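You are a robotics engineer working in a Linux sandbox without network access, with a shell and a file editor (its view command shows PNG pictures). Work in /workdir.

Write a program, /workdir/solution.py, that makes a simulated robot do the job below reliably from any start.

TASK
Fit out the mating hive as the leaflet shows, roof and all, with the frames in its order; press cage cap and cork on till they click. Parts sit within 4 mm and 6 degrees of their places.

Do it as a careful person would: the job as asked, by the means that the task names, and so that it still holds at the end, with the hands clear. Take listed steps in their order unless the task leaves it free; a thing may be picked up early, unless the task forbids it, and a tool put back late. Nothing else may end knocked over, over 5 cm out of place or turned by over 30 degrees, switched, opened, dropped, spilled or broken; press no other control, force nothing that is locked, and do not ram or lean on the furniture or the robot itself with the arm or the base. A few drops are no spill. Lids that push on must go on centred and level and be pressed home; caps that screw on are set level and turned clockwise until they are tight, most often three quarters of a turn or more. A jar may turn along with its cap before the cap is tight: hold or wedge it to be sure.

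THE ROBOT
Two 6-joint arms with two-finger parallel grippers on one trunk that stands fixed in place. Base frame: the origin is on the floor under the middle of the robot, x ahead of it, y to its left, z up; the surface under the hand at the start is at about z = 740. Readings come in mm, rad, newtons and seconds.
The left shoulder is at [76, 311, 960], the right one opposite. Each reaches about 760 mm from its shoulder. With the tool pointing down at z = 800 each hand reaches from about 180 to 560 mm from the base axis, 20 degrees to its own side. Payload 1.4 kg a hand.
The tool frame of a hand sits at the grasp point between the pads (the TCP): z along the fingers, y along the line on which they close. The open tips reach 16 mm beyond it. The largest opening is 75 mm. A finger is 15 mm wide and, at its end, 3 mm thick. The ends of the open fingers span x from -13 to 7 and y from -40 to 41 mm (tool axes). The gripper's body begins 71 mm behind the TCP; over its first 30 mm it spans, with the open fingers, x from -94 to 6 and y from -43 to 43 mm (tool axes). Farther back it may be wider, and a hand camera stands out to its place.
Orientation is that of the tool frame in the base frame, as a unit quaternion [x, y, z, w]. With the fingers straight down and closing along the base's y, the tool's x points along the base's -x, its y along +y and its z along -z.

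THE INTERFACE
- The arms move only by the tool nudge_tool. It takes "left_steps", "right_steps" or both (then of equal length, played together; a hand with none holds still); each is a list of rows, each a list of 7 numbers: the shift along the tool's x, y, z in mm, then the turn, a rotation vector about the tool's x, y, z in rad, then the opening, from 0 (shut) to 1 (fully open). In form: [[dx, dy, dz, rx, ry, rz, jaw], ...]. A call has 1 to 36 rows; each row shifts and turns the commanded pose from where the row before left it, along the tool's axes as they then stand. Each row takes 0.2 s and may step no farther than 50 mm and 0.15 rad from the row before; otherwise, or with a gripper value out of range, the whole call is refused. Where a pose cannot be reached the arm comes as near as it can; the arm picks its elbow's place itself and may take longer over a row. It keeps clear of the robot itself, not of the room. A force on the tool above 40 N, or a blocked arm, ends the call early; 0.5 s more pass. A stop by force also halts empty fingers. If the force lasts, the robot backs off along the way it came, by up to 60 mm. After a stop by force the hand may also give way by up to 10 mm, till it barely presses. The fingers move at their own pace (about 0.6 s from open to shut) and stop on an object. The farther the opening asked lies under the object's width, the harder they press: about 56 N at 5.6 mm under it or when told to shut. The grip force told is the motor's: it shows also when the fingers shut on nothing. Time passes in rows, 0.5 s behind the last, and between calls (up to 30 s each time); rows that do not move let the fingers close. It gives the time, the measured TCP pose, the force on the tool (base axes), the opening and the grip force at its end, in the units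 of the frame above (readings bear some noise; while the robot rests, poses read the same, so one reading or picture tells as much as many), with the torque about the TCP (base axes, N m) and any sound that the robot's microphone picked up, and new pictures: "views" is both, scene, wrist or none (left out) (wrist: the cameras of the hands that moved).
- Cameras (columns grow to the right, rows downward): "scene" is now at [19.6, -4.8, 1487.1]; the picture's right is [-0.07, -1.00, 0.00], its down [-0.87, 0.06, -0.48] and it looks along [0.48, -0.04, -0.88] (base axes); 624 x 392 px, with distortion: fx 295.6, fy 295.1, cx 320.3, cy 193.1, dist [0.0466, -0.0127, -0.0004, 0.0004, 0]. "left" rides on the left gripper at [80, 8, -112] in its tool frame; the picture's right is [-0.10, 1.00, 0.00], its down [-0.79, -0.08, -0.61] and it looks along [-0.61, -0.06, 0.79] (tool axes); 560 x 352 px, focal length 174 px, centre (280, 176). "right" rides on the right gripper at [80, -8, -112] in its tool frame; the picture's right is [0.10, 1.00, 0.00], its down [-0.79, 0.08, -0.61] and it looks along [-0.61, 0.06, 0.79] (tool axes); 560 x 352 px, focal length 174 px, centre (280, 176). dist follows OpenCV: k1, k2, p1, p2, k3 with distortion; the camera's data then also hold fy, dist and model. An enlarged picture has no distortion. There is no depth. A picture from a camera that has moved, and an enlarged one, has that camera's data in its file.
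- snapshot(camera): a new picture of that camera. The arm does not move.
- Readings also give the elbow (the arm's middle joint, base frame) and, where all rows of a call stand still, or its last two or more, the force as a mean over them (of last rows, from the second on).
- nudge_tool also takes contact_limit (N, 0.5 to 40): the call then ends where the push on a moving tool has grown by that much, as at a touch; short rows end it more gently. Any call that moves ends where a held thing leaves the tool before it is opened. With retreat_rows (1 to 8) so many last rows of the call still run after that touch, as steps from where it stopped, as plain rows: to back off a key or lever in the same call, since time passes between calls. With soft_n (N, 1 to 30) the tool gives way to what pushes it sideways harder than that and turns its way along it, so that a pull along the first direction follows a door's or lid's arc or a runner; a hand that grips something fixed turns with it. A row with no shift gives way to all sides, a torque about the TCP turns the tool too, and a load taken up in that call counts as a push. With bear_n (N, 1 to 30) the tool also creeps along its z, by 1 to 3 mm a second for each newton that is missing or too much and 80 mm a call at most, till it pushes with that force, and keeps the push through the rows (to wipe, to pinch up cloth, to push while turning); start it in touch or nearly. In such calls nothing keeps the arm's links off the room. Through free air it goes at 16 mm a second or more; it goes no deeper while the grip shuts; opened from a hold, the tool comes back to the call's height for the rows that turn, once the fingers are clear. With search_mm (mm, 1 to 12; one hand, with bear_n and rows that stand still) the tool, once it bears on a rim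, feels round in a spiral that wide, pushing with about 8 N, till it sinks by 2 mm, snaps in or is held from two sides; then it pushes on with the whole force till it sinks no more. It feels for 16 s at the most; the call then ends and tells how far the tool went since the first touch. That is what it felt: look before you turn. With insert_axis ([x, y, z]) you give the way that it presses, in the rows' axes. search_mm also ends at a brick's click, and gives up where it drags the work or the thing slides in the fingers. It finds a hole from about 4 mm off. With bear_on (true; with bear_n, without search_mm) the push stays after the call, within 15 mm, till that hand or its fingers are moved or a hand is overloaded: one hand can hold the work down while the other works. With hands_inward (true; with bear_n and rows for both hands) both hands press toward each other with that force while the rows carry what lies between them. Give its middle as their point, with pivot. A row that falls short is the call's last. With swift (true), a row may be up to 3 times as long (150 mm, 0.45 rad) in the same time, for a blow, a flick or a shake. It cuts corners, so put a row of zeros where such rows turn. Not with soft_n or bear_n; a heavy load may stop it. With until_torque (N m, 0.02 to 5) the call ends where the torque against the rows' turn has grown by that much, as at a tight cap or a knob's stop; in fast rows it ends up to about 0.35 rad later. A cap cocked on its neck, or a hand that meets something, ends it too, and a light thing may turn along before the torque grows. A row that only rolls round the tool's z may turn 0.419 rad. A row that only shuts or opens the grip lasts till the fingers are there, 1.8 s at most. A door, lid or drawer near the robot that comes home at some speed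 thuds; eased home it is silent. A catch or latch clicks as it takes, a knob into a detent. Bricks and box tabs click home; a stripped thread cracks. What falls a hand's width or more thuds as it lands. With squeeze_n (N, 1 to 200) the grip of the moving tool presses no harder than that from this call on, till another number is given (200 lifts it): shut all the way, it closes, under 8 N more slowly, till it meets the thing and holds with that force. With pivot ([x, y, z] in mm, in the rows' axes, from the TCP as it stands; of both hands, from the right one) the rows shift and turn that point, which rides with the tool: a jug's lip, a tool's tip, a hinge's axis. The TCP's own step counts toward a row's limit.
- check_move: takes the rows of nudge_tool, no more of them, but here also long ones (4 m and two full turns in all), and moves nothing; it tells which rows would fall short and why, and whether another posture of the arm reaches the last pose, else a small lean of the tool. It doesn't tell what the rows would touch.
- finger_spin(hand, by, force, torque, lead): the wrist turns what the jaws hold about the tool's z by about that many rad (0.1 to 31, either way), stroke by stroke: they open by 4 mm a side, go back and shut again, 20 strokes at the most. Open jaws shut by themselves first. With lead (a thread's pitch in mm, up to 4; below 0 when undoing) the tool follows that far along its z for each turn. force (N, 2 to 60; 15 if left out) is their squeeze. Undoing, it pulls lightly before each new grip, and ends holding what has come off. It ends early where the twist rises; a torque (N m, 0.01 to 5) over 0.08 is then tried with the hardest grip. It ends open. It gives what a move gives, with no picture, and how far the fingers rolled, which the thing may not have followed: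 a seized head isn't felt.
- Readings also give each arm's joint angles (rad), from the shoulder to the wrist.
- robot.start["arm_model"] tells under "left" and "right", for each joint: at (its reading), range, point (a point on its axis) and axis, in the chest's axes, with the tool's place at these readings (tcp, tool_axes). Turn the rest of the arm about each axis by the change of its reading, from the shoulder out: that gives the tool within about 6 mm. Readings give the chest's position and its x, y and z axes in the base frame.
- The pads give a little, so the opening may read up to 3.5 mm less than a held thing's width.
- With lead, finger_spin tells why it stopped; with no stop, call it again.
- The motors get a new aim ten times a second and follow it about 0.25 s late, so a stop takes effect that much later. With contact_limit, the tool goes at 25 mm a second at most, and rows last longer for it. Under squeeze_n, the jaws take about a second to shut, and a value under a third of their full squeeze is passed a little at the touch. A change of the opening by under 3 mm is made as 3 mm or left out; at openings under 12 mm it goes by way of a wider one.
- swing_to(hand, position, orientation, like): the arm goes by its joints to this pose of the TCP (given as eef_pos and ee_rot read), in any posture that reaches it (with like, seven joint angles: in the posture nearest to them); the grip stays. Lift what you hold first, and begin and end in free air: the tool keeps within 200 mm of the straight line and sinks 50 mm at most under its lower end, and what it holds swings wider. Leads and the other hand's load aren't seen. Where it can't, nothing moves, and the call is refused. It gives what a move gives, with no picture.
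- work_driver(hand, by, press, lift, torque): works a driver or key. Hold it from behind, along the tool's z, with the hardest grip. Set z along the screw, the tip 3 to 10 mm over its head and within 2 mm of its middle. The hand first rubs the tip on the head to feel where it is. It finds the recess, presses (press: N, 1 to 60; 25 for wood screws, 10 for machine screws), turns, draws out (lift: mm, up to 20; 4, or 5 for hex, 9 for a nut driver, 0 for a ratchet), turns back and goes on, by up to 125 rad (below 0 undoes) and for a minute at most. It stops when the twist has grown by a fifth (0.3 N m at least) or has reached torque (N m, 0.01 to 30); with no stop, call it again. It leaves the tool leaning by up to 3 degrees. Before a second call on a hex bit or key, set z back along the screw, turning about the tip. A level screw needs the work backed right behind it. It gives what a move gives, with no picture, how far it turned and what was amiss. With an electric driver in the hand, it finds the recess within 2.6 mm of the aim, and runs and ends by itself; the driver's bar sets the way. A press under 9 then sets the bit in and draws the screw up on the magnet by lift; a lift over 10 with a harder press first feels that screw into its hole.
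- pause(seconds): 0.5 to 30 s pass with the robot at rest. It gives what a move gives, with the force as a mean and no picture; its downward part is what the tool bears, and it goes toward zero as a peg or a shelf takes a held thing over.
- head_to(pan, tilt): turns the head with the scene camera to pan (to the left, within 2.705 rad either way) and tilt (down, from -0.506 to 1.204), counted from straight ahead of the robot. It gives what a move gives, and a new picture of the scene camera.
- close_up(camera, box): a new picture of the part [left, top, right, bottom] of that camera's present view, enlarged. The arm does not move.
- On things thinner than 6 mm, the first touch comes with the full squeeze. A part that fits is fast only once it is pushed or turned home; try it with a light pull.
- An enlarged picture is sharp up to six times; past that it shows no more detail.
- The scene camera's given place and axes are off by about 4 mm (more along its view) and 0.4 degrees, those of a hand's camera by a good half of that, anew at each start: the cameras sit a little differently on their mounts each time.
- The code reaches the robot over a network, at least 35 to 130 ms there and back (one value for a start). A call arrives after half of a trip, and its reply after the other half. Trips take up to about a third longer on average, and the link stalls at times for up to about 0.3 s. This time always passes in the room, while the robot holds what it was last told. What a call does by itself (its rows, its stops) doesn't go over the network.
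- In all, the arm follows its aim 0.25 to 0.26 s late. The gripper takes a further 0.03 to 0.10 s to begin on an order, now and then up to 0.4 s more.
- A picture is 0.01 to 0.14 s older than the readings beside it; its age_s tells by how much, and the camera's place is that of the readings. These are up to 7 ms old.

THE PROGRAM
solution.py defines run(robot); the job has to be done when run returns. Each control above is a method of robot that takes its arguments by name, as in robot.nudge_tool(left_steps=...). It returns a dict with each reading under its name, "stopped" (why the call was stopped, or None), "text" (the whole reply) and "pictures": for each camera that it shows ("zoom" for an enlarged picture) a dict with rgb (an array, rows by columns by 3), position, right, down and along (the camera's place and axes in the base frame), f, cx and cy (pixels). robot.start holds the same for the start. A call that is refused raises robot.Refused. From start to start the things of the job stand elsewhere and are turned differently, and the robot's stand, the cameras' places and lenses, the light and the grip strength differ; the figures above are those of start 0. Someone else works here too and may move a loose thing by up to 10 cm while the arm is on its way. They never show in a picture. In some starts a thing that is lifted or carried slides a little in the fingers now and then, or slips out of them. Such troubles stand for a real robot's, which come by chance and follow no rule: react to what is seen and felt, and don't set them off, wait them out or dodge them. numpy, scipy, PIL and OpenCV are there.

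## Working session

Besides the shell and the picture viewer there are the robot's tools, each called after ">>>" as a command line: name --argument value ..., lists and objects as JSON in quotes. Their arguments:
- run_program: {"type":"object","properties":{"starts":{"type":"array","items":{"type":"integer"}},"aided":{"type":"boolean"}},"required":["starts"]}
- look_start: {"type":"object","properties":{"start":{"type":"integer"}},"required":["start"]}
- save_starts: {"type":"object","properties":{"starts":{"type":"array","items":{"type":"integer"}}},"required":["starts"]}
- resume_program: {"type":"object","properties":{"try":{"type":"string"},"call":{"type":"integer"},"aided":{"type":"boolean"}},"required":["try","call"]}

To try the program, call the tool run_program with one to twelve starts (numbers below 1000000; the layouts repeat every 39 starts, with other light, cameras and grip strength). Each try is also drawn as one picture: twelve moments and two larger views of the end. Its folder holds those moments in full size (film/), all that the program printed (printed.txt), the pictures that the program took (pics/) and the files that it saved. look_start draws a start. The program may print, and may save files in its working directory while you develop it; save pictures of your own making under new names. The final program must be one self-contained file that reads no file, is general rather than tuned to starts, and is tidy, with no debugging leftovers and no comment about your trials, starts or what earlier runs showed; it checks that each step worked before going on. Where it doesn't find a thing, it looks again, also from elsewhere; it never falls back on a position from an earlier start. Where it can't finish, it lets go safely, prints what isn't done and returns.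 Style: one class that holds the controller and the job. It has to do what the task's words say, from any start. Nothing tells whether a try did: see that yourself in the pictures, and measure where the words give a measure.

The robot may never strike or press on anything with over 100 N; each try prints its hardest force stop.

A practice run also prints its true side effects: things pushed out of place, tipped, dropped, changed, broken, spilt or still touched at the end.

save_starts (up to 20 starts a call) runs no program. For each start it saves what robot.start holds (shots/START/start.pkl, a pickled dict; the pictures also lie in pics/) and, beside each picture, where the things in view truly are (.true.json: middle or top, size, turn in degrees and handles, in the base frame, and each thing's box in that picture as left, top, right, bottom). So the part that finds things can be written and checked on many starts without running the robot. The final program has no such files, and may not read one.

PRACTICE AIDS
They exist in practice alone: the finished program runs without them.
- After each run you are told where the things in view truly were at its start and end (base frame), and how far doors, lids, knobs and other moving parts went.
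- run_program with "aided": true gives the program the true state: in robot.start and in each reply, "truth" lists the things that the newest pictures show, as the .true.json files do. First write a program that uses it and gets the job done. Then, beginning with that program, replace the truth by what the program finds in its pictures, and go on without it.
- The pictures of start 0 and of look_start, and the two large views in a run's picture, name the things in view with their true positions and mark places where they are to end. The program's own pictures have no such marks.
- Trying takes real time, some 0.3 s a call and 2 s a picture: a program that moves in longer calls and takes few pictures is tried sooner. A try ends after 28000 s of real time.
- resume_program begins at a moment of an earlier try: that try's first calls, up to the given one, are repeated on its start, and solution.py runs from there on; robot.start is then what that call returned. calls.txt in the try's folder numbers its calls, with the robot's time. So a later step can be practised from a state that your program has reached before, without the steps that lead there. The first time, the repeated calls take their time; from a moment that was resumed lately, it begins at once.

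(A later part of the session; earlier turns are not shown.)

```bash
cd /workdir && cat src/72_look.py src/73_survey.py src/75_handle.py
```

```text
    # ------------------------------------------------------------ looking

    def blind_balls(self):
        return np.concatenate([np.r_[carry_balls(tool_of(arm), hand_balls(hand, arm.opening)) + [0, 0, 0, 2],
                                     arm_balls(hand, arm.q + offsets_of(arm)) + [0, 0, 0, 12]]
                               for hand, arm in self.arms.items()])

    def hand_view(self, arm, focus=None):
        """A picture from a hand, enlarged around some points if they are given."""
        arm.lens.at = eye_of(arm)
        if focus is None:
            picture = self.order("snapshot", camera=arm.hand)["pictures"][arm.hand]
        else:
            picture = self.order("close_up", camera=arm.hand, box=box_around(arm.lens, focus, 1.5, 3.2))["pictures"]["zoom"]
        view = view_of(picture, eye_of(arm), self.blind_balls())
        view.table = arm.table = balance(view, arm.table)
        view.play, view.errors = eye_play(arm)
        return view

    def head_view(self, focus):
        """A picture from the head, enlarged around some points."""
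        picture = self.order("close_up", camera="scene", box=box_around(self.head, focus, 2, 6))["pictures"]["zoom"]
        view = view_of(picture, self.head.at, self.blind_balls())
        view.table = balance(view, self.head.table)
        view.play = freedoms(view.at, [3, 3, 2, 0.15 * DEG, 0.15 * DEG, 0.15 * DEG])
        return view

    def stereo(self, arm, tool):
        """How well (0 to 1) the head would tell the place of a hand's load along the sight of that hand's camera."""
        points = carry(tool @ arm.grip, arm.held.shape.edges[:, :2].mean(1))
        blind = np.r_[carry_balls(tool, hand_balls(arm.hand, arm.opening)),
                      arm_balls(arm.hand, solve(arm.hand, tool)[0]) + [0, 0, 0, 12]]
        share = visible(Record(**{**vars(self.head), "blind": blind}), self.obstacles(arm.held), points).mean()
        return share * np.linalg.norm(np.cross(unit(points.mean(0) - self.head.at[:3, 3]), tool[:3, :3] @ CAMERA_SIGHT))

    def show(self, arm, near, base):
        """Holds a load where the head sees it well, not far from a tool pose, and looks at it together with a base."""
        middle, marks = carry(near @ arm.grip, arm.held.shape.middle), carry(base.at, base.shape.edges[:, :2].mean(1))
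        tools = (pose(middle + self.dice.uniform((-70, -70, 0), (70, 70, 90), (1500, 3)))
                 @ spin(Z, self.dice.uniform(-1.8, 1.8, 1500)) @ pose(turn=0.3 * self.dice.normal(size=(1500, 3)))
                 @ pose(-middle) @ near)
        postures, room = solve(arm.hand, tools)

        def merit(k):
            shown = in_sight(Record(**{**vars(arm.lens), "at": tools[k] @ arm.mount}), marks).mean()
            detour = span(arm.hand, postures[k], solve(arm.hand, near)[0])
            return self.stereo(arm, tools[k]).clip(max=0.6) + 0.5 * min(shown, 0.8) - detour / 2500

        some = np.flatnonzero(room > 0.15)[:400]
        some = some[self.clearance(arm, postures[some]) > 22][:150] if len(some) else some
        if len(some):
            self.travel(arm, tools[max(some, key=merit)])
            self.sight(arm, base, with_head=True)

    def showing(self, views):
        """The things of which the views should show something, the sharpest first."""
        things, finest = [thing for thing in self.obstacles() if thing.kind != "leaflet"], {}
        marks = [carry(thing.at, thing.shape.edges[:, :2].mean(1)) for thing in things]
        points, owners = np.concatenate(marks), np.repeat(np.arange(len(things)), list(map(len, marks)))
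        for view in views:
            grain = np.linalg.norm(points - view.at[:3, 3], axis=1) / view.f
            for k in np.flatnonzero(visible(view, things, points) & (grain < 2.5)):
                finest[owners[k]] = min(finest.get(owners[k], np.inf), grain[k])
        return [things[number] for number in sorted(finest, key=finest.get)]

    def match(self, views, wanted, carrier, unsure, loose, width, depth):
        """Fits the views' cameras and the wanted things to each other; the first view is the carrier's.

        An unsure thing may have slid, and if loose it may also be tilted or raised. The carrier's load may have slid
        in the fingers, along its camera's sight by depth. width widens all that. What the views don't bear out stays as it was known.
        """
        held = carrier and carrier.held
        load = self.riders(held) if held else []
        play = [([view, *load * (view is views[0])], view.play) for view in views]
        for thing in wanted:
            radius, slides = np.linalg.norm(thing.shape.half), not thing.base or thing.kind == "crown board"
            if thing is held:
                along_sight = tool_of(carrier) @ frame_of((0, 0, 0), Y, CAMERA_SIGHT)
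                twists = width * freedoms(along_sight, [2.5, 1.2, depth, 1.5 * DEG, 4 * DEG, 1.5 * DEG])
            elif thing is unsure and loose:
                twists = in_the_air(thing, 2.5 * width, width * min(2.5 / radius, 0.06))[1]
            else:
                spread = (1 + 1.5 * slides) * width if thing is unsure else 0.4 + 0.4 * slides + slides * bool(thing.base)
                twists = on_table(thing, spread, spread / radius)[1]
            play.append((self.riders(thing), twists))
        before = [thing.at for thing in wanted]
        result = fit(views, self.obstacles(), wanted, play)
        for thing, at in zip(wanted, before):
            if support(result, thing) < 0.2 and not thing.base:
                self.shift(thing, at)
        return result

    def interpret(self, views, carrier=None, unsure=None, loose=False, guesses=(), depth=2.5):
        """Matches views in several ways, each from what was known, and keeps the best fit.

        guesses are other poses from which the unsure thing may have slid; they are given the benefit of the doubt.
        """
        chief = [thing for thing in (carrier and carrier.held, unsure) if thing]
        wanted = chief + [thing for thing in self.showing(views) if not among(thing, chief)][:8]
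        members = [*views, *self.obstacles()]
        known, best = [member.at for member in members], None
        for guess, width in (*[(guess, 1) for guess in guesses], (None, 1), (None, 3)):
            if width > 1 and best.merit > WELL_BORNE + 0.03:
                break
            for member, at in zip(members, known):
                member.at = at
            if guess is not None:
                self.shift(unsure, guess)
            if carrier:
                self.follow(carrier, carrier.first_grip)
            result = self.match(views, wanted, carrier, unsure, loose and guess is None, width, depth)
            result.merit = np.mean([support(result, thing) for thing in chief] or [support(result)]) + 0.04 * (guess is not None)
            if not best or result.merit > best.merit + 0.03:
                best, best.views, best.poses = result, views, [member.at for member in members]
        for member, at in zip(members, best.poses):
            member.at = at
        return best

    def look(self, arm, focus=None, with_head=False, **doubts):
        """Takes a picture from a hand and learns from it where the hand, its load and the things around are; gives the fit."""
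        views = [self.hand_view(arm, focus)]
        if with_head:
            shown = [corners_of(thing) for thing in (arm.held, doubts.get("unsure")) if thing]
            views.append(self.head_view(np.concatenate(shown)))
        gauged = arm.held and with_head and self.stereo(arm, tool_of(arm)) > FAIR_STEREO
        result = self.interpret(views, arm, depth=0.5 if arm.held and is_small(arm.held) and not gauged else 2.5, **doubts)
        if support(result) > 0.2:
            errors, arm.calibrated = views[0].errors, True
            arm.error = arm.error + errors @ result.amounts[:6]
            arm.doubt = arm.doubt - 0.9 * errors @ (np.eye(6) - result.covariance[:6, :6]) @ errors.T
        if arm.held:
            if support(result, arm.held) > 0.25:
                arm.grip = inverse(tool_of(arm)) @ arm.held.at
            if mismatch(arm.held.kind, arm.grip, arm.first_grip) > 8 or gauged and support(result, arm.held) > 0.33:
                arm.first_grip = arm.grip
            self.follow(arm, arm.grip)
        return result

    def sight(self, arm, thing, **options):
        """Looks at a thing that the hand is about to work on; it may have been moved meanwhile."""
        before = thing.at
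        result = self.look(arm, unsure=thing, loose=not thing.base and not lies_firmly(thing), **options)
        if support(result, thing) < WELL_BORNE and not thing.base:
            views = [self.hand_view(arm, around(thing.at, 130)), self.head_view(around(thing.at, 170))]
            shown = max(self.refind(thing, views, 125), support(result, thing) - 0.05)
            if shown < 0.22 and proof(views, self.obstacles(), thing).share > 0.3 and thing.kind != "box":
                self.forget(thing)
                raise RuntimeError(f"the {thing.name} is gone")
        if mismatch(thing.kind, thing.at, before) > 22:
            raise RuntimeError(f"the {thing.name} isn't where it was")

    def refind(self, thing, views, reach):
        """Searches views for a thing that has slid from its known place; gives how well its pose is then borne out."""
        others, centre = self.obstacles(thing), pose(middle_of(thing) * [1, 1, 0])
        rest = spin(Z, -heading(thing.at)) @ inverse(centre) @ thing.at
        known = tried(views, others, thing.kind, thing.at, on_table, DEG)
        known = max(credit(proof(views, self.obstacles(), thing)), credit(known.proof) if known else 0)
        found = search(views, others, thing.kind, [rest], centre[:2, 3], (reach, reach))
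        if found and credit(found.proof) > max(known + 0.08, 0.35):
            self.shift(thing, nearest(thing.kind, found.at, thing.at))
            return credit(found.proof)
        return known

    def face(self, points, needs, arms):
        """Brings the best of some hands to where its camera shows the neediest points; gives that arm."""
        options = [choose_viewpoint(arm, points, needs, self.obstacles(), self.lost.values(), self.dice) for arm in arms]
        best = max(options, key=lambda option: option.merit)
        self.travel(best.arm, best.tool)
        return best.arm


    # ------------------------------------------------------------ surveying

    def overview(self):
        """Views of the whole table from the head: a sharp one, stitched from enlarged parts, and a wide one."""
        for arm in self.arms.values():
            self.park(arm)
        if self.head:
            picture = self.order("snapshot", camera="scene")["pictures"]["scene"]
        else:
            picture = self.order("head_to", pan=0, tilt=0.95)["pictures"]["scene"]
        wide = view_of(picture, self.head.at if self.head else camera_pose(picture), self.blind_balls())
        pixels = project(wide, OVERVIEW)[0].clip(0, wide.size)
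        tile = np.ceil((np.ptp(pixels, axis=0) / [24, 10]).max()) * np.array([8, 5])
        first = (pixels.min(0) + pixels.max(0) - tile * [3, 2]).clip(0, 2 * (wide.size - tile * [3, 2])) // 2
        tiles = [self.order("close_up", camera="scene", box=np.r_[corner, corner + tile].astype(int).tolist())["pictures"]["zoom"]
                 for corner in first + tile * list(product(range(3), range(2)))]
        sharp = view_of(stitch(tiles), wide.at, wide.blind)
        sharp.table = wide.table = balance(sharp, TABLE_TONE)
        self.head = wide
        return sharp, wide

    def align(self, view):
        """Fits the head's pose and the things to each other; their sizes tell how the head stands to the table."""
        wanted = [thing for thing in self.things.values() if thing.kind != "leaflet" and not thing.base]
        play = [(self.riders(thing), on_table(thing, 15, 3 * DEG)[1]) for thing in wanted]
        play.append(([view], freedoms(view.at, [3, 3, 5, 0.4 * DEG, 0.4 * DEG, 0.4 * DEG])))
        fit([view], list(self.things.values()), wanted, play, (2, 2, 2))
        self.head.at = view.at

    def seek(self, names, views, least, attitudes=rests_of):
        """Searches views for missing things and keeps those that earn some credit, best first; gives the doubtful finds.

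        A lost thing may lie in any of its attitudes near where it was last; it needs more credit if no hand sees it.
        """
        finds = {name: find(views, self.obstacles(), KINDS[name]) for name in names if name not in self.things}
        for part in (part for part in STEPS if part.name in finds.keys() & self.lost.keys() and part.base in self.things):
            for at in self.things[part.base].at @ part.haunts:
                near = np.linalg.norm((at - self.lost[part.name].at)[:2, 3]) < 80
                seated = near and tried(views, self.obstacles(), part.kind, at, on_table, 2 * DEG, 1.4)
                finds[part.name] = best_of([finds[part.name], seated])
        for name in finds.keys() & self.lost.keys():
            if not finds[name] or credit(finds[name].proof) < SURE:
                finds[name] = best_of([finds[name], search(views, self.obstacles(), KINDS[name], attitudes(KINDS[name]),
                                                           self.lost[name].at[:2, 3], (170, 170), fallen=True)])
        doubtful = []
        for name, thing in sorted(((n, t) for n, t in finds.items() if t), key=lambda entry: -credit(entry[1].proof)):
            unconfirmed = name in self.lost and proof(views[1:], [*self.obstacles(), thing], thing).share < 0.4
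            if credit(thing.proof) > least + 0.12 * unconfirmed and fits_in(thing.kind, thing.at, self.obstacles(), 6):
                thing.name, self.things[name] = name, thing
                self.lost.pop(name, None)
            else:
                thing.name = name
                doubtful.append(thing)
        return doubtful

    def peek(self, points, needs, arms):
        """Looks from the best of some hands at the neediest points; gives a wide view and an enlarged one."""
        arm = self.face(points, needs, arms)
        if not arm.calibrated:
            self.look(arm)
        wide = self.look(arm).views[0]
        gains = needs * sharpness(wide, self.obstacles(), points)
        centre = points[np.argmax((np.linalg.norm(points[:, None] - points, axis=2) < 100) @ gains)]
        return [wide, self.hand_view(arm, around(pose(centre), 110))]

    def recheck(self, view):
        """Follows the loose things that have slid, and forgets those that should show but don't."""
        for thing in self.obstacles():
            if thing.base or thing.kind == "leaflet" or proof([view], self.obstacles(), thing).share < 0.5:
                continue
            before = thing.at
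            result = fit([view], self.obstacles(), [thing], [(self.riders(thing), on_table(thing, 4, 2 * DEG)[1])])
            if support(result, thing) < 0.3:
                self.shift(thing, before)
            if thing.kind in ("box", *CLEARING) and credit(proof([view], self.obstacles(), thing)) < FAIR:
                if self.refind(thing, [view], 125) < 0.15 and thing.kind != "box":
                    self.forget(thing)

    def worth_a_look(self, unseen, doubtful, uncalibrated):
        """Points that the next look should show, and how much each is needed."""
        marks = [(thing.at[:3, 3] + 1.02 * (corner - thing.at[:3, 3]), 0.3 * uncalibrated)
                 for thing in self.obstacles() for corner in corners_of(thing)[:8]]
        marks += [(corners_of(thing).max(0) * Z + middle_of(thing) * [1, 1, 0], 60 * credit(thing.proof)) for thing in doubtful]
        spots = np.c_[TABLE_SPOTS, heights_at(TABLE_SPOTS, self.obstacles()) + 10]
        needs = (spots[:, 2] < TABLE + 15) * (0.1 if self.lost else 1.0)
        for heap in self.lost.values():
            needs += 3 * np.exp(-((TABLE_SPOTS - heap.at[:2, 3]) ** 2).sum(1) / 120 ** 2)
        return np.array([*spots, *(point for point, _ in marks)]), np.r_[needs * unseen, [need for _, need in marks]]

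    def survey(self):
        """Looks over the table, from the head and then from the hands, till every part is found."""
        sharp, wide = self.overview()
        self.recheck(sharp)
        views, unseen, first = [sharp], np.ones(len(TABLE_SPOTS)), self.ground is None
        for turn in range(9):
            doubtful = self.seek(list(self.lost), views, SURE - 0.03 * turn, leanings if turn in (2, 3, 4, 6) else rests_of)
            for name in LARGE:
                if name not in self.lost and (name != "feeder" or "rack" in self.things) and (first or name in PARTS):
                    doubtful += self.seek([name], views + [wide] * (name == "leaflet"), FAIR - 0.02 * turn)
            if first and not turn:
                self.align(sharp)
            doubtful += self.seek([name for name in SMALL if name not in self.lost], views, SURE - 0.025 * turn)
            missing = [name for name in (KINDS if first and turn < 4 else PARTS) if name not in self.things]
            uncalibrated = [arm for arm in self.arms.values() if not arm.calibrated]
            if not missing and not uncalibrated:
                self.ground = find_table(wide) if first else self.ground
                return True
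            for thing in doubtful if turn > 1 else ():
                if thing.name in SMALL and (first or thing.name not in self.lost):
                    self.lost[thing.name] = heap_of(thing, self.obstacles())
            if first and turn == 2 and "guard" in missing and "parts block" in self.things:
                self.lost["guard"] = heap_of(self.things["parts block"], self.obstacles())
            points, needs = self.worth_a_look(unseen, doubtful, bool(uncalibrated))
            if not turn:
                unseen *= 1 - 0.9 * sharpness(sharp, self.obstacles(), points[:len(unseen)])
                points, needs = self.worth_a_look(unseen, doubtful, bool(uncalibrated))
            views[1:] = self.peek(points, needs, uncalibrated or self.arms.values())
            unseen *= 1 - 0.9 * sharpness(views[-1], self.obstacles(), points[:len(unseen)])
        raise RuntimeError("nothing is seen of the " + ", ".join(missing))

    # ------------------------------------------------------------ taking and putting

    def reach_in(self, arm, goal, weights):
        """Brings the open fingers straight to a pose; where they meet something, draws them back. Tells whether they got there."""
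        self.settle(arm, goal @ BACKING[2], 8 * Z, weights, 1.6, 4)
        for back in (22, 11, 0):
            target = goal @ pose(-back * Z)
            self.glide(arm, [target], 6, no_loads)
            if (inverse(target) @ tool_of(arm))[2, 3] < -7:
                self.relax(arm)
                self.glide(arm, [tool_of(arm) @ pose((back - 26) * Z)], 6, no_loads)
                return False
            if back > 20:
                self.settle(arm, target, 8 * Z, weights, 2, 2)
        return True

    def pinch(self, thing, move):
        """Brings the fingers round a thing and shuts them."""
        arm, self.at_hand = self.arms[move.hand], (grasps_of(thing.kind), move.tool)
        self.travel(arm, thing.at @ move.tool @ BACKING[-1], move.openings[0])
        self.sight(arm, thing)
        weights = miss_weights((thing.at @ move.tool)[:3, 2], 0.7, 25)
        self.glide(arm, [thing.at @ move.tool @ BACKING[2]])
        self.settle(arm, thing.at @ move.tool @ BACKING[2], 8 * Z, weights, 2.5, 2)
        for _ in range(3):
            self.sight(arm, thing, focus=around(thing.at @ move.tool, 45))
            goal = thing.at @ move.tool
            if self.reach_in(arm, roomiest(goal, arm.hand, arm.jaw, self.obstacles()), weights):
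                break
        else:
            raise RuntimeError(f"the fingers meet something by the {thing.name}")
        self.settle(arm, goal, 8 * Z, weights, 1.6, 3)
        self.set_jaws(arm, 0)
        if abs(arm.opening - move.width + 1) > min(3.5, move.width / 2 + 0.5):
            raise RuntimeError(f"the {thing.name} isn't between the fingers")
        return arm

    def take(self, thing, move):
        """Grasps a thing and lifts it clear."""
        arm = self.pinch(thing, move)
        off = inverse(tool_of(arm)) @ thing.at @ move.tool
        thing.base = None
        arm.held, arm.width, arm.origin, arm.way_out = thing, arm.opening, move, []
        arm.grip = arm.first_grip = pose(off[:3, 3] * [1, 0, 1], turn_of(off) * Y) @ inverse(move.tool)
        if len(move.leave) > 1:
            self.glide(arm, pose(move.leave[1:, :3, 3] - move.leave[0, :3, 3]) @ tool_of(arm))
        return arm

    def let_go(self, arm, opening):
        """Opens the fingers and draws them back."""
        self.relax(arm)
        arm.held = None
        self.set_jaws(arm, opening)
        arm.sag, arm.jump = np.zeros(6), JUMP
        back = tool_of(arm) @ BACKING
        balls = carry_balls(back, hand_balls(arm.hand, arm.opening))
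        margins = np.min([gaps(balls, self.obstacles(), 2.0).min(1), off_robot(balls) - 8, over_table(balls)], axis=0)
        free = np.minimum.accumulate((solve(arm.hand, back)[1] > -0.03) & (margins > margins[0] - 3))
        if free[1]:
            self.glide(arm, back[free][1:])

    def feed(self, arm, at, point, lag=5.5):
        """Brings the held thing to a pose, in short strides at first; gives how far a point of it has stayed behind."""
        goal, point = at @ inverse(arm.grip), carry(arm.grip, point)
        way = carry(goal, point) - carry(tool_of(arm), point)
        length, weights = np.linalg.norm(way), miss_weights(Z, 1, max(np.linalg.norm(arm.held.shape.half), 40))

        def behind(target):
            return (carry(target, point) - carry(tool_of(arm), point)) @ unit(way)

        for done in [*(done for done in (3, 6, 9, 12) if done < length - 2), length]:
            target = pose((done - length) * unit(way)) @ goal
            if behind(target) > 14:
                self.glide(arm, [pose(-4 * unit(way)) @ target], 8, no_loads)
            for _ in range(2 * int(behind(target) < 16)):
                self.nudge(arm, np.linspace(arm.aim, correction(arm, target, point, weights).aim, 3)[1:])
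                if behind(target) < lag - 1.3:
                    break
            else:
                break
        return behind(goal)

    def press(self, arm, force, till_click):
        """Pushes with the fingers, harder and harder up to a force; not if they slide on what they hold."""
        start, postures, height = arm.aim, arm.q + offsets_of(arm), tool_of(arm)[2, 3]
        for newtons in np.arange(np.linalg.norm(force), 0, -6)[::-1]:
            if till_click and (clicked(self.heard) or arm.held and height - tool_of(arm)[2, 3] > 6):
                break
            aim = start + give(arm.hand, postures, wrench_at(tool_of(arm)[:3, 3], newtons * unit(force)))
            try:
                self.nudge(arm, [(arm.aim + aim) / 2, aim, aim])
            except RuntimeError:
                break

    def click_home(self, arm, part):
        """Presses on the top of a part that hasn't clicked yet, with the shut fingers."""
        if not clicked(self.heard):
            self.set_jaws(arm, 0)
            tool, base = tool_of(arm), self.things[part.base]
            tip = np.array([np.clip(-45 * tool[2, 0], -4.5, 4.5), 0, 15.5])
            for height in (25, 12, 9):
                top = carry(base.at @ part.seat, 2 * SHAPES[part.kind].middle)
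                goal = pose(top + height * Z - carry(tool, tip)) @ tool
                self.glide(arm, [goal], 8)
                self.settle(arm, goal, tip, miss_weights(Z, 0.5, 10), 1.5, 3)
                if height > 10:
                    self.look(arm, unsure=base)
            self.glide(arm, [pose(-9 * Z) @ goal], 4, no_loads)
            self.press(arm, -36 * Z, True)
            self.relax(arm)
            self.glide(arm, [pose(30 * Z) @ goal])
        if not clicked(self.heard):
            raise RuntimeError(f"the {part.name} doesn't click")
        self.clicked.add(part.name)

    def set_down(self, arm, way, opening):
        """Puts the held thing on the table, or back where it was."""
        thing = arm.held
        self.travel(arm, way[-1] @ inverse(arm.grip))
        for attempt in range(3):
            if attempt:
                self.relax(arm)
                self.glide(arm, [way[-1] @ inverse(arm.grip)], 8, no_loads)
            self.look(arm, with_head=bool(attempt))
            self.settle(arm, way[-1] @ inverse(arm.grip), carry(arm.grip, thing.shape.middle), miss_weights(Z, 0.3, 60), 2.5, 3)
            if self.feed(arm, pose(-2.5 * Z) @ way[0], thing.shape.middle) < 11:
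                break
        self.let_go(arm, opening)
        thing.at = pose((middle_of(thing) - carry(way[0], thing.shape.middle)) * [1, 1, 0]) @ way[0]
        self.sight(arm, thing)

    def line_up(self, arm, target, at, point, weights, within):
        """Looks and corrects till a point of the held thing stays where a pose in a target's axes wants it."""
        for turn in range(4):
            goal, tip = target.at @ at @ inverse(arm.grip), carry(arm.grip, point)
            if turn and correction(arm, goal, tip, weights).miss < 1.3 * within:
                break
            self.settle(arm, goal, tip, weights, within if turn else 2.5)
            if turn < 3:
                focus = np.r_[corners_of(arm.held), around(arm.held.at @ pose(point), 40)]
                self.look(arm, focus, with_head=True, unsure=target)

    def insert(self, arm, part, way, gates, engaged):
        """Brings the held part in along its way (in its base's axes); where it catches, it is drawn back and aimed anew."""
        thing, base, radius = arm.held, self.things[part.base], np.linalg.norm(arm.held.shape.half[:2])
        outward = base.at[:3, :3] @ part.outward
        sideways = unit(np.cross(base.at[:3, :3].T @ tool_of(arm)[:3, :3] @ CAMERA_SIGHT, part.outward))
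        dithers = pose(DITHERS @ [np.cross(part.outward, sideways), sideways])
        weights, home = miss_weights(outward, 0.4, max(radius, 15)), np.allclose(way[0, :3, 3], part.seat[:3, 3], atol=1)
        self.heard, arm.way_out = "", base.at @ way
        for gate in sorted(gates, reverse=True):
            point, beyond = gates[gate], max([other for other in gates if other < gate], default=0)
            target = self.things[part.guide] if part.guide and beyond else base
            marks = way if target is base else inverse(SEATS[target.name]) @ way
            for attempt, dither in enumerate(dithers):
                if attempt:
                    depth = (carry(target.at @ marks[gate], point) - carry(thing.at, point)) @ outward
                    self.relax(arm)
                    self.glide(arm, [pose(depth * outward) @ tool_of(arm)], 8, no_loads)
                elif engaged:
                    squared = base.at @ way[0]
                    squared[:3, 3] += carry(thing.at, point) - carry(squared, point)
                    self.glide(arm, [squared @ inverse(arm.grip)], 4, no_loads)
                elif gate == max(gates):
                    self.glide(arm, [target.at @ marks[gate] @ inverse(arm.grip)], 8, no_loads)
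                if attempt or not engaged:
                    self.line_up(arm, target, dither @ marks[gate], point, weights, 1.5 if radius > 120 or beyond else 1.0)
                    if gate > beyond + 1:
                        self.glide(arm, target.at @ dither @ marks[gate - 1:beyond:-1] @ inverse(arm.grip), 3, no_loads)
                end = marks[beyond] if beyond else pose(-1.5 * part.outward) @ dither @ marks[0]
                if self.feed(arm, target.at @ end, point, part.lag) < part.lag:
                    break
            else:
                raise RuntimeError(f"the {thing.name} doesn't go in")
        if home:
            self.press(arm, -part.push * outward, part.push == CLICKING_PUSH)
        if part.centred:
            box = self.things["box"]
            true_base = nearest(base.kind, SEATS.get(part.base, pose()), inverse(box.at) @ base.at)
            self.line_up(arm, box, true_base @ way[0], 0 * Z, miss_weights(Z, 0, radius), 1.2)
```

```bash
cd /workdir && cat src/50_find.py
```

```text
# ---------------------------------------------------------------- finding things in pictures

TABLE_AREA, FAR_SIDE = ((520, 0), (350, 620)), ((900, 0), (220, 400))  # the middle and half the size of where things lie
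TABLE_HALF = np.array([363, 658, 0])
HANGING = TABLE + 10  # the foot of what hangs in the rack
FAIR, SURE = 0.3, 0.52  # credits of a find


def colour_odds(tone, paint, side):
    """Log odds that a tone is that of a paint on a level or an upright face, and not background."""
    def density(middle, spread):
        return np.exp(-0.5 * (((tone - middle) / spread) ** 2).sum(-1)) / np.prod(spread, axis=-1)

    background = 0.7 * density(PAINT_TONES[0], PAINT_SPREADS[0]) + 40
    own = density(PAINT_TONES[paint] + np.multiply.outer(side, SIDE_SHADE), PAINT_SPREADS[paint])
    return np.log(own / background + 0.15).clip(max=2)


def faces(view, bodies, thing, count):
    """Points spread over what shows of a body's faces: where, their paint, and whether they are upright."""
    corners = project(view, carry(thing.at, thing.shape.hull))[0].clip(-2000, 3000)
    steps = np.arange(8 * count)[:, None] * [0.7549, 0.5698] % 1
    rays = rays_of(view, corners.min(0) + steps * np.ptp(corners, axis=0))
    far, who, _, _ = cast(view.at[:3, 3], rays, [thing])
    rays = rays[(who == 0) & ~in_the_dark(view.at[:3, 3] + far[:, None] * rays, bodies)][:count]
    far, who, paint, normal = cast(view.at[:3, 3], rays, [thing] + [other for other in bodies if other is not thing])
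    points = view.at[:3, 3] + far[:, None] * rays
    seen = (who == 0) & in_sight(view, points)
    return Record(points=points[seen], paint=paint[seen], side=normal[seen, 2] < 0.5, share=seen.sum() / max(len(rays), 1))


def balanced(values, groups):
    """A mean that falls steeply where any one group's values are low."""
    counts = np.bincount(np.array(groups, int))
    means = (np.bincount(np.array(groups, int), values) + 0.1) / (counts + 1)
    return np.prod(means ** (counts / max(len(groups), 1))) * len(groups) / (len(groups) + 3)


def proof(views, bodies, thing):
    """How well the views bear a body out: by edges and by colour (each about 0 to 1), and how much of it shows."""
    edges, runs, colours, paints, share = [], [], [], [], 0
    others = [other for other in bodies if other is not thing]
    for number, view in enumerate(views):
        marks, face = outline(view, bodies, [thing], 120), faces(view, bodies, thing, 150)
        if len(marks.points) and len(face.points):
            beside = [cast(view.at[:3, 3], rays_of(view, marks.pixels + side * marks.across), others)[1] for side in (-3, 3)]
            own = beside[0] == beside[1]
            places, weights = crossings(view, marks, 4)
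            edges += list((weights * np.exp(-0.5 * places ** 2 / (1 + (0.6 * marks.scale[:, None]) ** 2))).max(1)[own])
            runs += list(4 * number + np.round(np.arctan2(*marks.across[own].T) * 4 / np.pi) % 4)
            seen = tones(sample(view.image, project(view, face.points)[0])) - view.table
            off = (seen - PAINT_TONES[face.paint] - np.outer(face.side, SIDE_SHADE)) / PAINT_SPREADS[face.paint]
            colours += list(1 / (1 + ((off ** 2).mean(1) / 3) ** 2))
            paints += list(face.paint)
            share = max(share, face.share)
    return Record(edges=balanced(edges, runs), colour=balanced(colours, paints), share=share)


def uncovered(view, known, above):
    """A mask of the pixels that show neither the robot nor known bodies; of the rack and its frames, only above a height."""
    covered = np.ones(view.size[::-1], np.uint8)
    covered[1:-1, 1:-1] = 0
    for thing in known:
        lowest = above if thing.kind in ("rack", *FRAMES) else 0
        for corners in (carry(thing.at, part.corners) for part in thing.shape.pieces):
            pixels, depth = project(view, corners.clip([-np.inf, -np.inf, lowest]))
            if depth.min() > 5 and corners[:, 2].max() > lowest:
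                cv2.fillConvexPoly(covered, cv2.convexHull(pixels.round().astype(np.int32)), 1)
    for pixel, depth, radius in zip(*project(view, view.blind[:, :3]), view.blind[:, 3]):
        if depth > radius:
            cv2.circle(covered, tuple(int(v) for v in pixel), int(radius * view.f / depth), 1, -1)
    return 1 - cv2.dilate(covered, np.ones((5, 5), np.uint8))


def resized(view, factor):
    image = cv2.resize(view.image, None, fx=factor, fy=factor, interpolation=cv2.INTER_AREA)
    return Record(**{**vars(view), "image": image, "f": view.f * factor, "centre": (view.centre + 0.5) * factor - 0.5,
                     "size": np.array(image.shape[1::-1])})


def evened(view, known):
    """A view with the shadows on the table evened out, and a map of how much of it looks like table."""
    small = resized(view, min(1, (view.at[2, 3] - TABLE) / view.f / 3))
    tone, free = tones(small.image) - view.table, uncovered(small, known, TABLE)
    weight = np.exp(-0.5 * ((tone[..., 1:] / [0.05, 0.08]) ** 2).sum(-1)) * free * (np.abs(tone[..., 0] + 0.6) < 1)
    light, weight, free = (cv2.resize(cv2.GaussianBlur(np.float32(plane), (0, 0), 12), tuple(view.size))
                           for plane in (weight * tone[..., 0], weight, free))
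    shade = (light / (weight + 0.02)).clip(max=0)[..., None]
    return Record(**{**vars(view), "image": np.float32((view.image + 8) * np.exp(-shade) - 8),
                     "table_share": (weight + 0.02) / (free + 0.02)})


def unexpected(view, known):
    """A mask of the pixels that don't look like the known body that should show there."""
    pixels = np.indices(view.size[::-1]).reshape(2, -1)[::-1].T
    _, who, paint, normal = cast(view.at[:3, 3], rays_of(view, pixels), known)
    off = (tones(view.image).reshape(-1, 3) - view.table - tone_of(paint, normal)) / PAINT_SPREADS[paint]
    odd = np.uint8((who >= 0) & ((off ** 2).mean(1) > 2.5)).reshape(view.size[::-1])
    return cv2.dilate(cv2.erode(odd, np.ones((3, 3), np.uint8)), np.ones((11, 11), np.uint8)) * uncovered(view, [], 0)


def heights_at(places, known):
    """The level of the table, or of the known body on it, at some places."""
    eye = np.r_[places.mean(0), 2e4]
    return (eye[2] - cast(eye, unit(np.c_[places, np.full(len(places), TABLE + 50)] - eye), known)[0]).clip(TABLE)


def heap_of(thing, known):
    """The room that a lost thing may take up, lying on the table or on known bodies."""
    ground = heights_at(middle_of(thing)[:2] + list(product(range(-60, 61, 20), repeat=2)), known).max()
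    return body("heap", pose((*middle_of(thing)[:2], ground + min(2 * np.linalg.norm(thing.shape.half), 90))))


def landing_heights(kind, known, near, reach):
    """A function that tells how far above the table a thing would come to lie, in an attitude and at some spots."""
    ends, size = SHAPES[kind].edges[:, :2], int(max(reach) + np.linalg.norm(SHAPES[kind].half)) // 3 + 4
    cells = np.indices((2 * size, 2 * size)).reshape(2, -1).T
    relief = cv2.erode(np.float32(heights_at(near + 3 * (cells - size), known)).reshape(2 * size, -1), np.ones((3, 3), np.uint8))
    dice = np.random.default_rng(0)
    ends, shares = ends[dice.integers(len(ends), size=50)], dice.uniform(size=(50, 1))
    own = np.r_[dice.permutation(SHAPES[kind].hull)[:16], shares * ends[:, 0] + (1 - shares) * ends[:, 1]]

    def landing(turned, spots):
        points = carry(turned, own)
        row, column = (np.int32((points[:, k, None] + spots[:, k] - near[k]) / 3 + size + 0.5) for k in (0, 1))
        return (relief[row, column] - points[:, 2:]).max(0).clip(0)
    return landing


def clues(view, known, top, spots, fallen):
    """A coarse copy of a view, with its tones and its edges by direction; blank where a thing can't show."""
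    small = resized(view, min(1, 0.7 * np.median(np.linalg.norm(spots - view.at[:3, 3], axis=1)) / view.f))
    small.free = uncovered(small, known, top) | (unexpected(small, known) if fallen else 0)
    small.tone = np.float32(tones(small.image) - view.table)
    gx, gy = (cv2.Sobel(small.tone * np.float32([1, 2, 2]), -1, *order) / 4 for order in ((1, 0), (0, 1)))
    xx, yy, xy = (gx * gx).sum(-1), (gy * gy).sum(-1), (gx * gy).sum(-1)
    strength, angle = np.sqrt(xx + yy), np.arctan2(2 * xy, xx - yy)
    strength = strength ** 2 / (strength ** 2 + 0.015) * small.free
    small.edges = [strength * np.exp(3 * np.cos(angle - k * np.float32(np.pi / 4)) - 3) for k in range(8)]
    return small


def candidates(view, known, kind, rests, near, reach, fallen):
    """The poses, resting in one of the given ways within reach of a place, in the order in which they suit a view.

    A fallen thing may lie on known bodies.
    """
    form = SHAPES[kind]
    radius, middle = np.linalg.norm(form.half), carry(rests[0], form.middle)
    step = np.clip(radius / 11, 3, 9)
    spots = np.array(list(product(*[np.arange(c - r, c + r + 1, step) for c, r in zip(near, reach)], [0])))
    pixels, depth = project(view, spots + middle)
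    border = radius * view.f / depth.clip(40)[:, None] / 2
    open_table = (sample(view.table_share, pixels) > 0.15) & (gaps(np.c_[spots + middle, 0 * depth], known, 1.0) > 0)
    spots = spots[(depth > 40) & ((pixels > -border) & (pixels < view.size + border)).all(1) & (open_table | fallen | (radius > 70))]
    if not len(spots):
        return
    small = clues(view, known, carry(rests[0], form.hull)[:, 2].max() - 8, spots + middle, fallen)
    landing = fallen and landing_heights(kind, known, near, reach)
    disc = cv2.getStructuringElement(cv2.MORPH_ELLIPSE, (int(0.6 * step) * 2 + 1,) * 2)
    maps = [cv2.blur(cv2.dilate(edge, disc), (3, 3)) for edge in small.edges]
    clutter = 0.12 + 0.8 * np.mean(maps, axis=0)
    maps = [2 * (edge - clutter) * small.free for edge in maps]
    paints = sorted({part.paint for part in form.pieces})
    maps += [0.5 * colour_odds(small.tone, paint, side) * small.free for paint in paints for side in (0, 1)]
    maps, (height, width) = np.array(maps, np.float32).ravel(), small.free.shape
    lens = np.array([[small.f, 0, small.centre[0] + 0.5], [0, small.f, small.centre[1] + 0.5], [0, 0, 1]])
    lens, eye, found = lens @ view.at[:3, :3].T, view.at[:3, 3], []
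    sight = eye - spots - middle
    cells = np.round(unit(sight)[:, :2] / 0.35) @ [1, 100]
    for rest in rests:
        sweep = full_turn(kind, rest)
        yaws = np.linspace(0, sweep, int(np.ceil(sweep * radius / step / 1.5)), endpoint=False)
        patterns = {}
        for cell in np.unique(cells):
            here = spots[cells == cell]
            toward = unit(sight[cells == cell].mean(0))
            for yaw in yaws:
                key = round(wrap(np.arctan2(toward[1], toward[0]) - yaw) / 0.4), round(np.arcsin(toward[2]) / 0.25)
                if key not in patterns:
                    patterns[key] = pattern(kind, rest, key[0] * 0.4, key[1] * 0.25)
                marks, face = patterns[key]
                turned = spin(Z, yaw)
                if fallen:
                    here[:, 2] = landing(turned @ rest, here)
                base = np.float32((here - eye) @ lens.T)
                ends = project(small, carry(turned, np.array([marks[0], marks[0] + marks[1]])) + here.mean(0))[0]
                layer = np.r_[np.round(np.arctan2(*(ends[1] - ends[0]).T[::-1]) * 8 / np.pi + 4) % 8,
                              8 + 2 * np.searchsorted(paints, face.paint) + face.side].astype(np.int32)
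                own = np.float32(carry(turned, np.r_[marks[0], face.points]) @ lens.T)
                nearness = 1 / np.maximum(own[:, 2:] + base[:, 2], 1)
                column, row = (((own[:, k, None] + base[:, k]) * nearness).clip(0, size - 1).astype(np.int32)
                               for k, size in enumerate((width, height)))
                score = maps.take(row * width + column + (layer * height * width)[:, None]).mean(0)
                for _ in range(3):
                    peak = here[score.argmax()].copy()
                    found.append((score.max(), peak, turned @ rest))
                    score[np.abs(here[:, 0] - peak[0]) + np.abs(here[:, 1] - peak[1]) < 4 * step] = 0
    best = []
    for score, spot, turned in sorted(found, key=lambda entry: -entry[0])[:300]:
        at = pose(spot) @ turned
        if score > 0.02 and all(mismatch(kind, at, other) > 2.5 * step for other in best) and fits_in(kind, at, known, 2 * step):
            best.append(at)
            yield at


def fits_in(kind, at, known, overlap):
    """Whether a thing in a pose reaches no farther than so much into the known things."""
    form = SHAPES[kind]
    core = (form.middles + (form.halves - overlap).clip(0) * np.array(list(product((-1, 0, 1), repeat=3)))[:, None]).reshape(-1, 3)
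    return (gaps(np.c_[carry(at, core), np.zeros(len(core))], known, 1.0) < -overlap / 3).mean() < 0.08


def pattern(kind, rest, azimuth, elevation):
    """Some edge points (with their directions) and face points of a resting thing, as seen from a direction."""
    thing = body(kind, rest)
    toward = np.array([np.cos(azimuth) * np.cos(elevation), np.sin(azimuth) * np.cos(elevation), np.sin(elevation)])
    view = Record(at=frame_of(carry(rest, thing.shape.middle) + 700 * toward, np.cross(toward, [0.01, 0, 1]), -toward),
                  f=1400, centre=np.full(2, 1000.0), size=np.full(2, 2000), blind=np.zeros((0, 4)))
    marks = outline(view, [thing], [thing], 60)
    some = np.linspace(0, len(marks.points) - 1, 40).astype(int)
    return (marks.points[some], marks.tangents[some]), faces(view, [thing], thing, 24)


def mismatch(kind, first, second):
    """How far the corners of a thing lie apart in two poses, allowing for its symmetry."""
    hull = SHAPES[kind].hull
    return np.linalg.norm(carry(first @ likenesses(kind), hull) - carry(second, hull), axis=-1).max(-1).min()


def on_table(thing, shift, turn):
    """The play of a thing that may slide and turn on its support."""
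    return [thing], freedoms(pose(carry(thing.at, thing.shape.middle)), [shift, shift, 0, 0, 0, turn])


def in_the_air(thing, shift, turn):
    """The play of a thing that may also be tilted or raised."""
    return [thing], freedoms(pose(middle_of(thing)), [shift] * 3 + [turn] * 3)


def tried(views, known, kind, at, play, turn, likelihood=1.0):
    """A thing fitted to views from a first pose, with its proof; None if there is no room for it there.

    The first view tells where it is, for the others may be off by a little.
    """
    thing, views = body(kind, at), [Record(**vars(view)) for view in views]
    leeway = [([view], freedoms(view.at, [4, 4, 3, 0, 0, 0])) for view in views[1:]]
    fit(views, known + [thing], [thing], [play(thing, 4, turn), *leeway], stages=(0, 1))
    thing.proof = proof(views, known + [thing], thing)
    thing.proof.edges *= likelihood
    return thing if fits_in(kind, thing.at, known, 6) and corners_of(thing)[:, 2].min() > TABLE - 4 else None


def search(views, known, kind, rests, near, reach, fallen=False):
    """The best supported pose of a thing near a place, with its proof; None if nothing there resembles it."""
    views, found = [evened(view, known) for view in views], []
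    for view in views:
        for rank, at in zip(range(16), candidates(view, known, kind, rests, near, reach, fallen)):
            if rank > 4 and any(found) and credit(best_of(found).proof) > SURE:
                break
            found.append(tried(views, known, kind, at, on_table, 5 / np.linalg.norm(SHAPES[kind].half)))
            found.append(fallen and tried(views, known, kind, at, in_the_air, 10 * DEG, 0.85))
    return best_of(found)


def best_of(finds):
    return max(filter(None, finds), key=lambda thing: credit(thing.proof), default=None)


def credit(shown):
    return shown.edges * shown.colour ** 0.5 * min(1, 0.5 + shown.share)


def find(views, known, kind):
    """Looks all over the table for a thing as it usually stands; frames and feeder may hang in the rack."""
    frames = [thing.at[:2, 3] for thing in known if thing.kind in FRAMES and not thing.base]
    row = (np.mean(frames, axis=0), (125, 125)) if frames else TABLE_AREA
    if kind in FRAMES:
        top = search(views, known, kind + " top", [pose(HANGING * Z)], *row)
        return top and Record(**vars(body(kind, top.at)), proof=top.proof)
    for rack in (thing for thing in known if thing.kind == "rack" and kind == "feeder"):
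        found = search(views, known, kind, [pose(HANGING * Z)], rack.at[:2, 3], (130, 130))
        if found and credit(found.proof) > FAIR and (np.abs(carry(inverse(rack.at), found.at[:3, 3])[:2]) < [115, 25]).all():
            return found
    return search(views, known, kind, rests_of(kind)[:1], *{"rack": row, "leaflet": FAR_SIDE}.get(kind, TABLE_AREA))


def find_table(view):
    """The lines (outward normal and offset) that bound the table's top, whose outline parts the colours best."""
    sides = np.array([X, Y, -X, -Y])
    outward = np.repeat(sides, 30, axis=0)
    rim = (outward + np.cross(Z, outward) * np.tile(np.linspace(-0.95, 0.95, 30), 4)[:, None]) * TABLE_HALF
    places = np.array(list(product(range(450, 820, 6), range(-240, 241, 6), [TABLE], np.arange(-4, 5, 2) * DEG)))
    tops = pose(places[:, :3], np.outer(places[:, 3], Z))
    inner, outer = (tones(sample(view.image, project(view, carry(tops, rim + off * outward))[0])) for off in (-8, 8))
    top = tops[np.linalg.norm((inner - outer) * [1, 3, 3], axis=-1).clip(max=0.5).mean(1).argmax()]
    normals = sides @ top[:3, :3].T
    return np.c_[normals[:, :2], -normals @ top[:3, 3] - np.abs(sides) @ TABLE_HALF]


def visible(view, bodies, points):
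    offsets = points - view.at[:3, 3]
    return in_sight(view, points) & (cast(view.at[:3, 3], unit(offsets), bodies)[0] > np.linalg.norm(offsets, axis=1) - 1)


def sharpness(view, bodies, points):
    """How well (0 to 1) a view would show small things at some points."""
    return visible(view, bodies, points) * (1.3 * view.f / np.linalg.norm(points - view.at[:3, 3], axis=1)).clip(max=1)


def choose_viewpoint(arm, points, needs, obstacles, heaps, dice):
    """The tool pose from which a hand's camera shows the neediest points best, and its merit."""
    tips = dice.uniform((220, -600, 850), (660, 600, 1040), (4000, 3))
    azimuths = np.arctan2(*(tips - shoulder(arm.hand)).T[1::-1])
    tools = (pose(tips) @ spin(Z, azimuths) @ spin(Y, np.pi - dice.uniform(-0.3, 0.8, len(tips)))
             @ spin(Z, dice.uniform(-1.6, 1.6, len(tips))))
    tools = tools[solve(arm.hand, tools)[1] > 0.25][:600]
    hands = carry_balls(tools, hand_balls(arm.hand, arm.opening))
    balls = np.concatenate([hands, arm_balls(arm.hand, solve(arm.hand, tools)[0])[:, 3:]], 1)
    clear = np.flatnonzero((gaps(balls, obstacles, 50.0).min(1) > 45) & (gaps(balls, heaps).min(1) > 10) & (off_robot(balls) > 25))
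    views = [Record(**{**vars(arm.lens), "at": tools[k] @ arm.mount, "blind": hands[k, :2 * len(FINGER)]}) for k in clear]
    likely = np.argsort([-needs @ sharpness(view, [], points) for view in views])[:60]
    merit, best = max((needs @ sharpness(views[k], obstacles, points), k) for k in likely)
    return Record(arm=arm, tool=tools[clear[best]], merit=merit)
```

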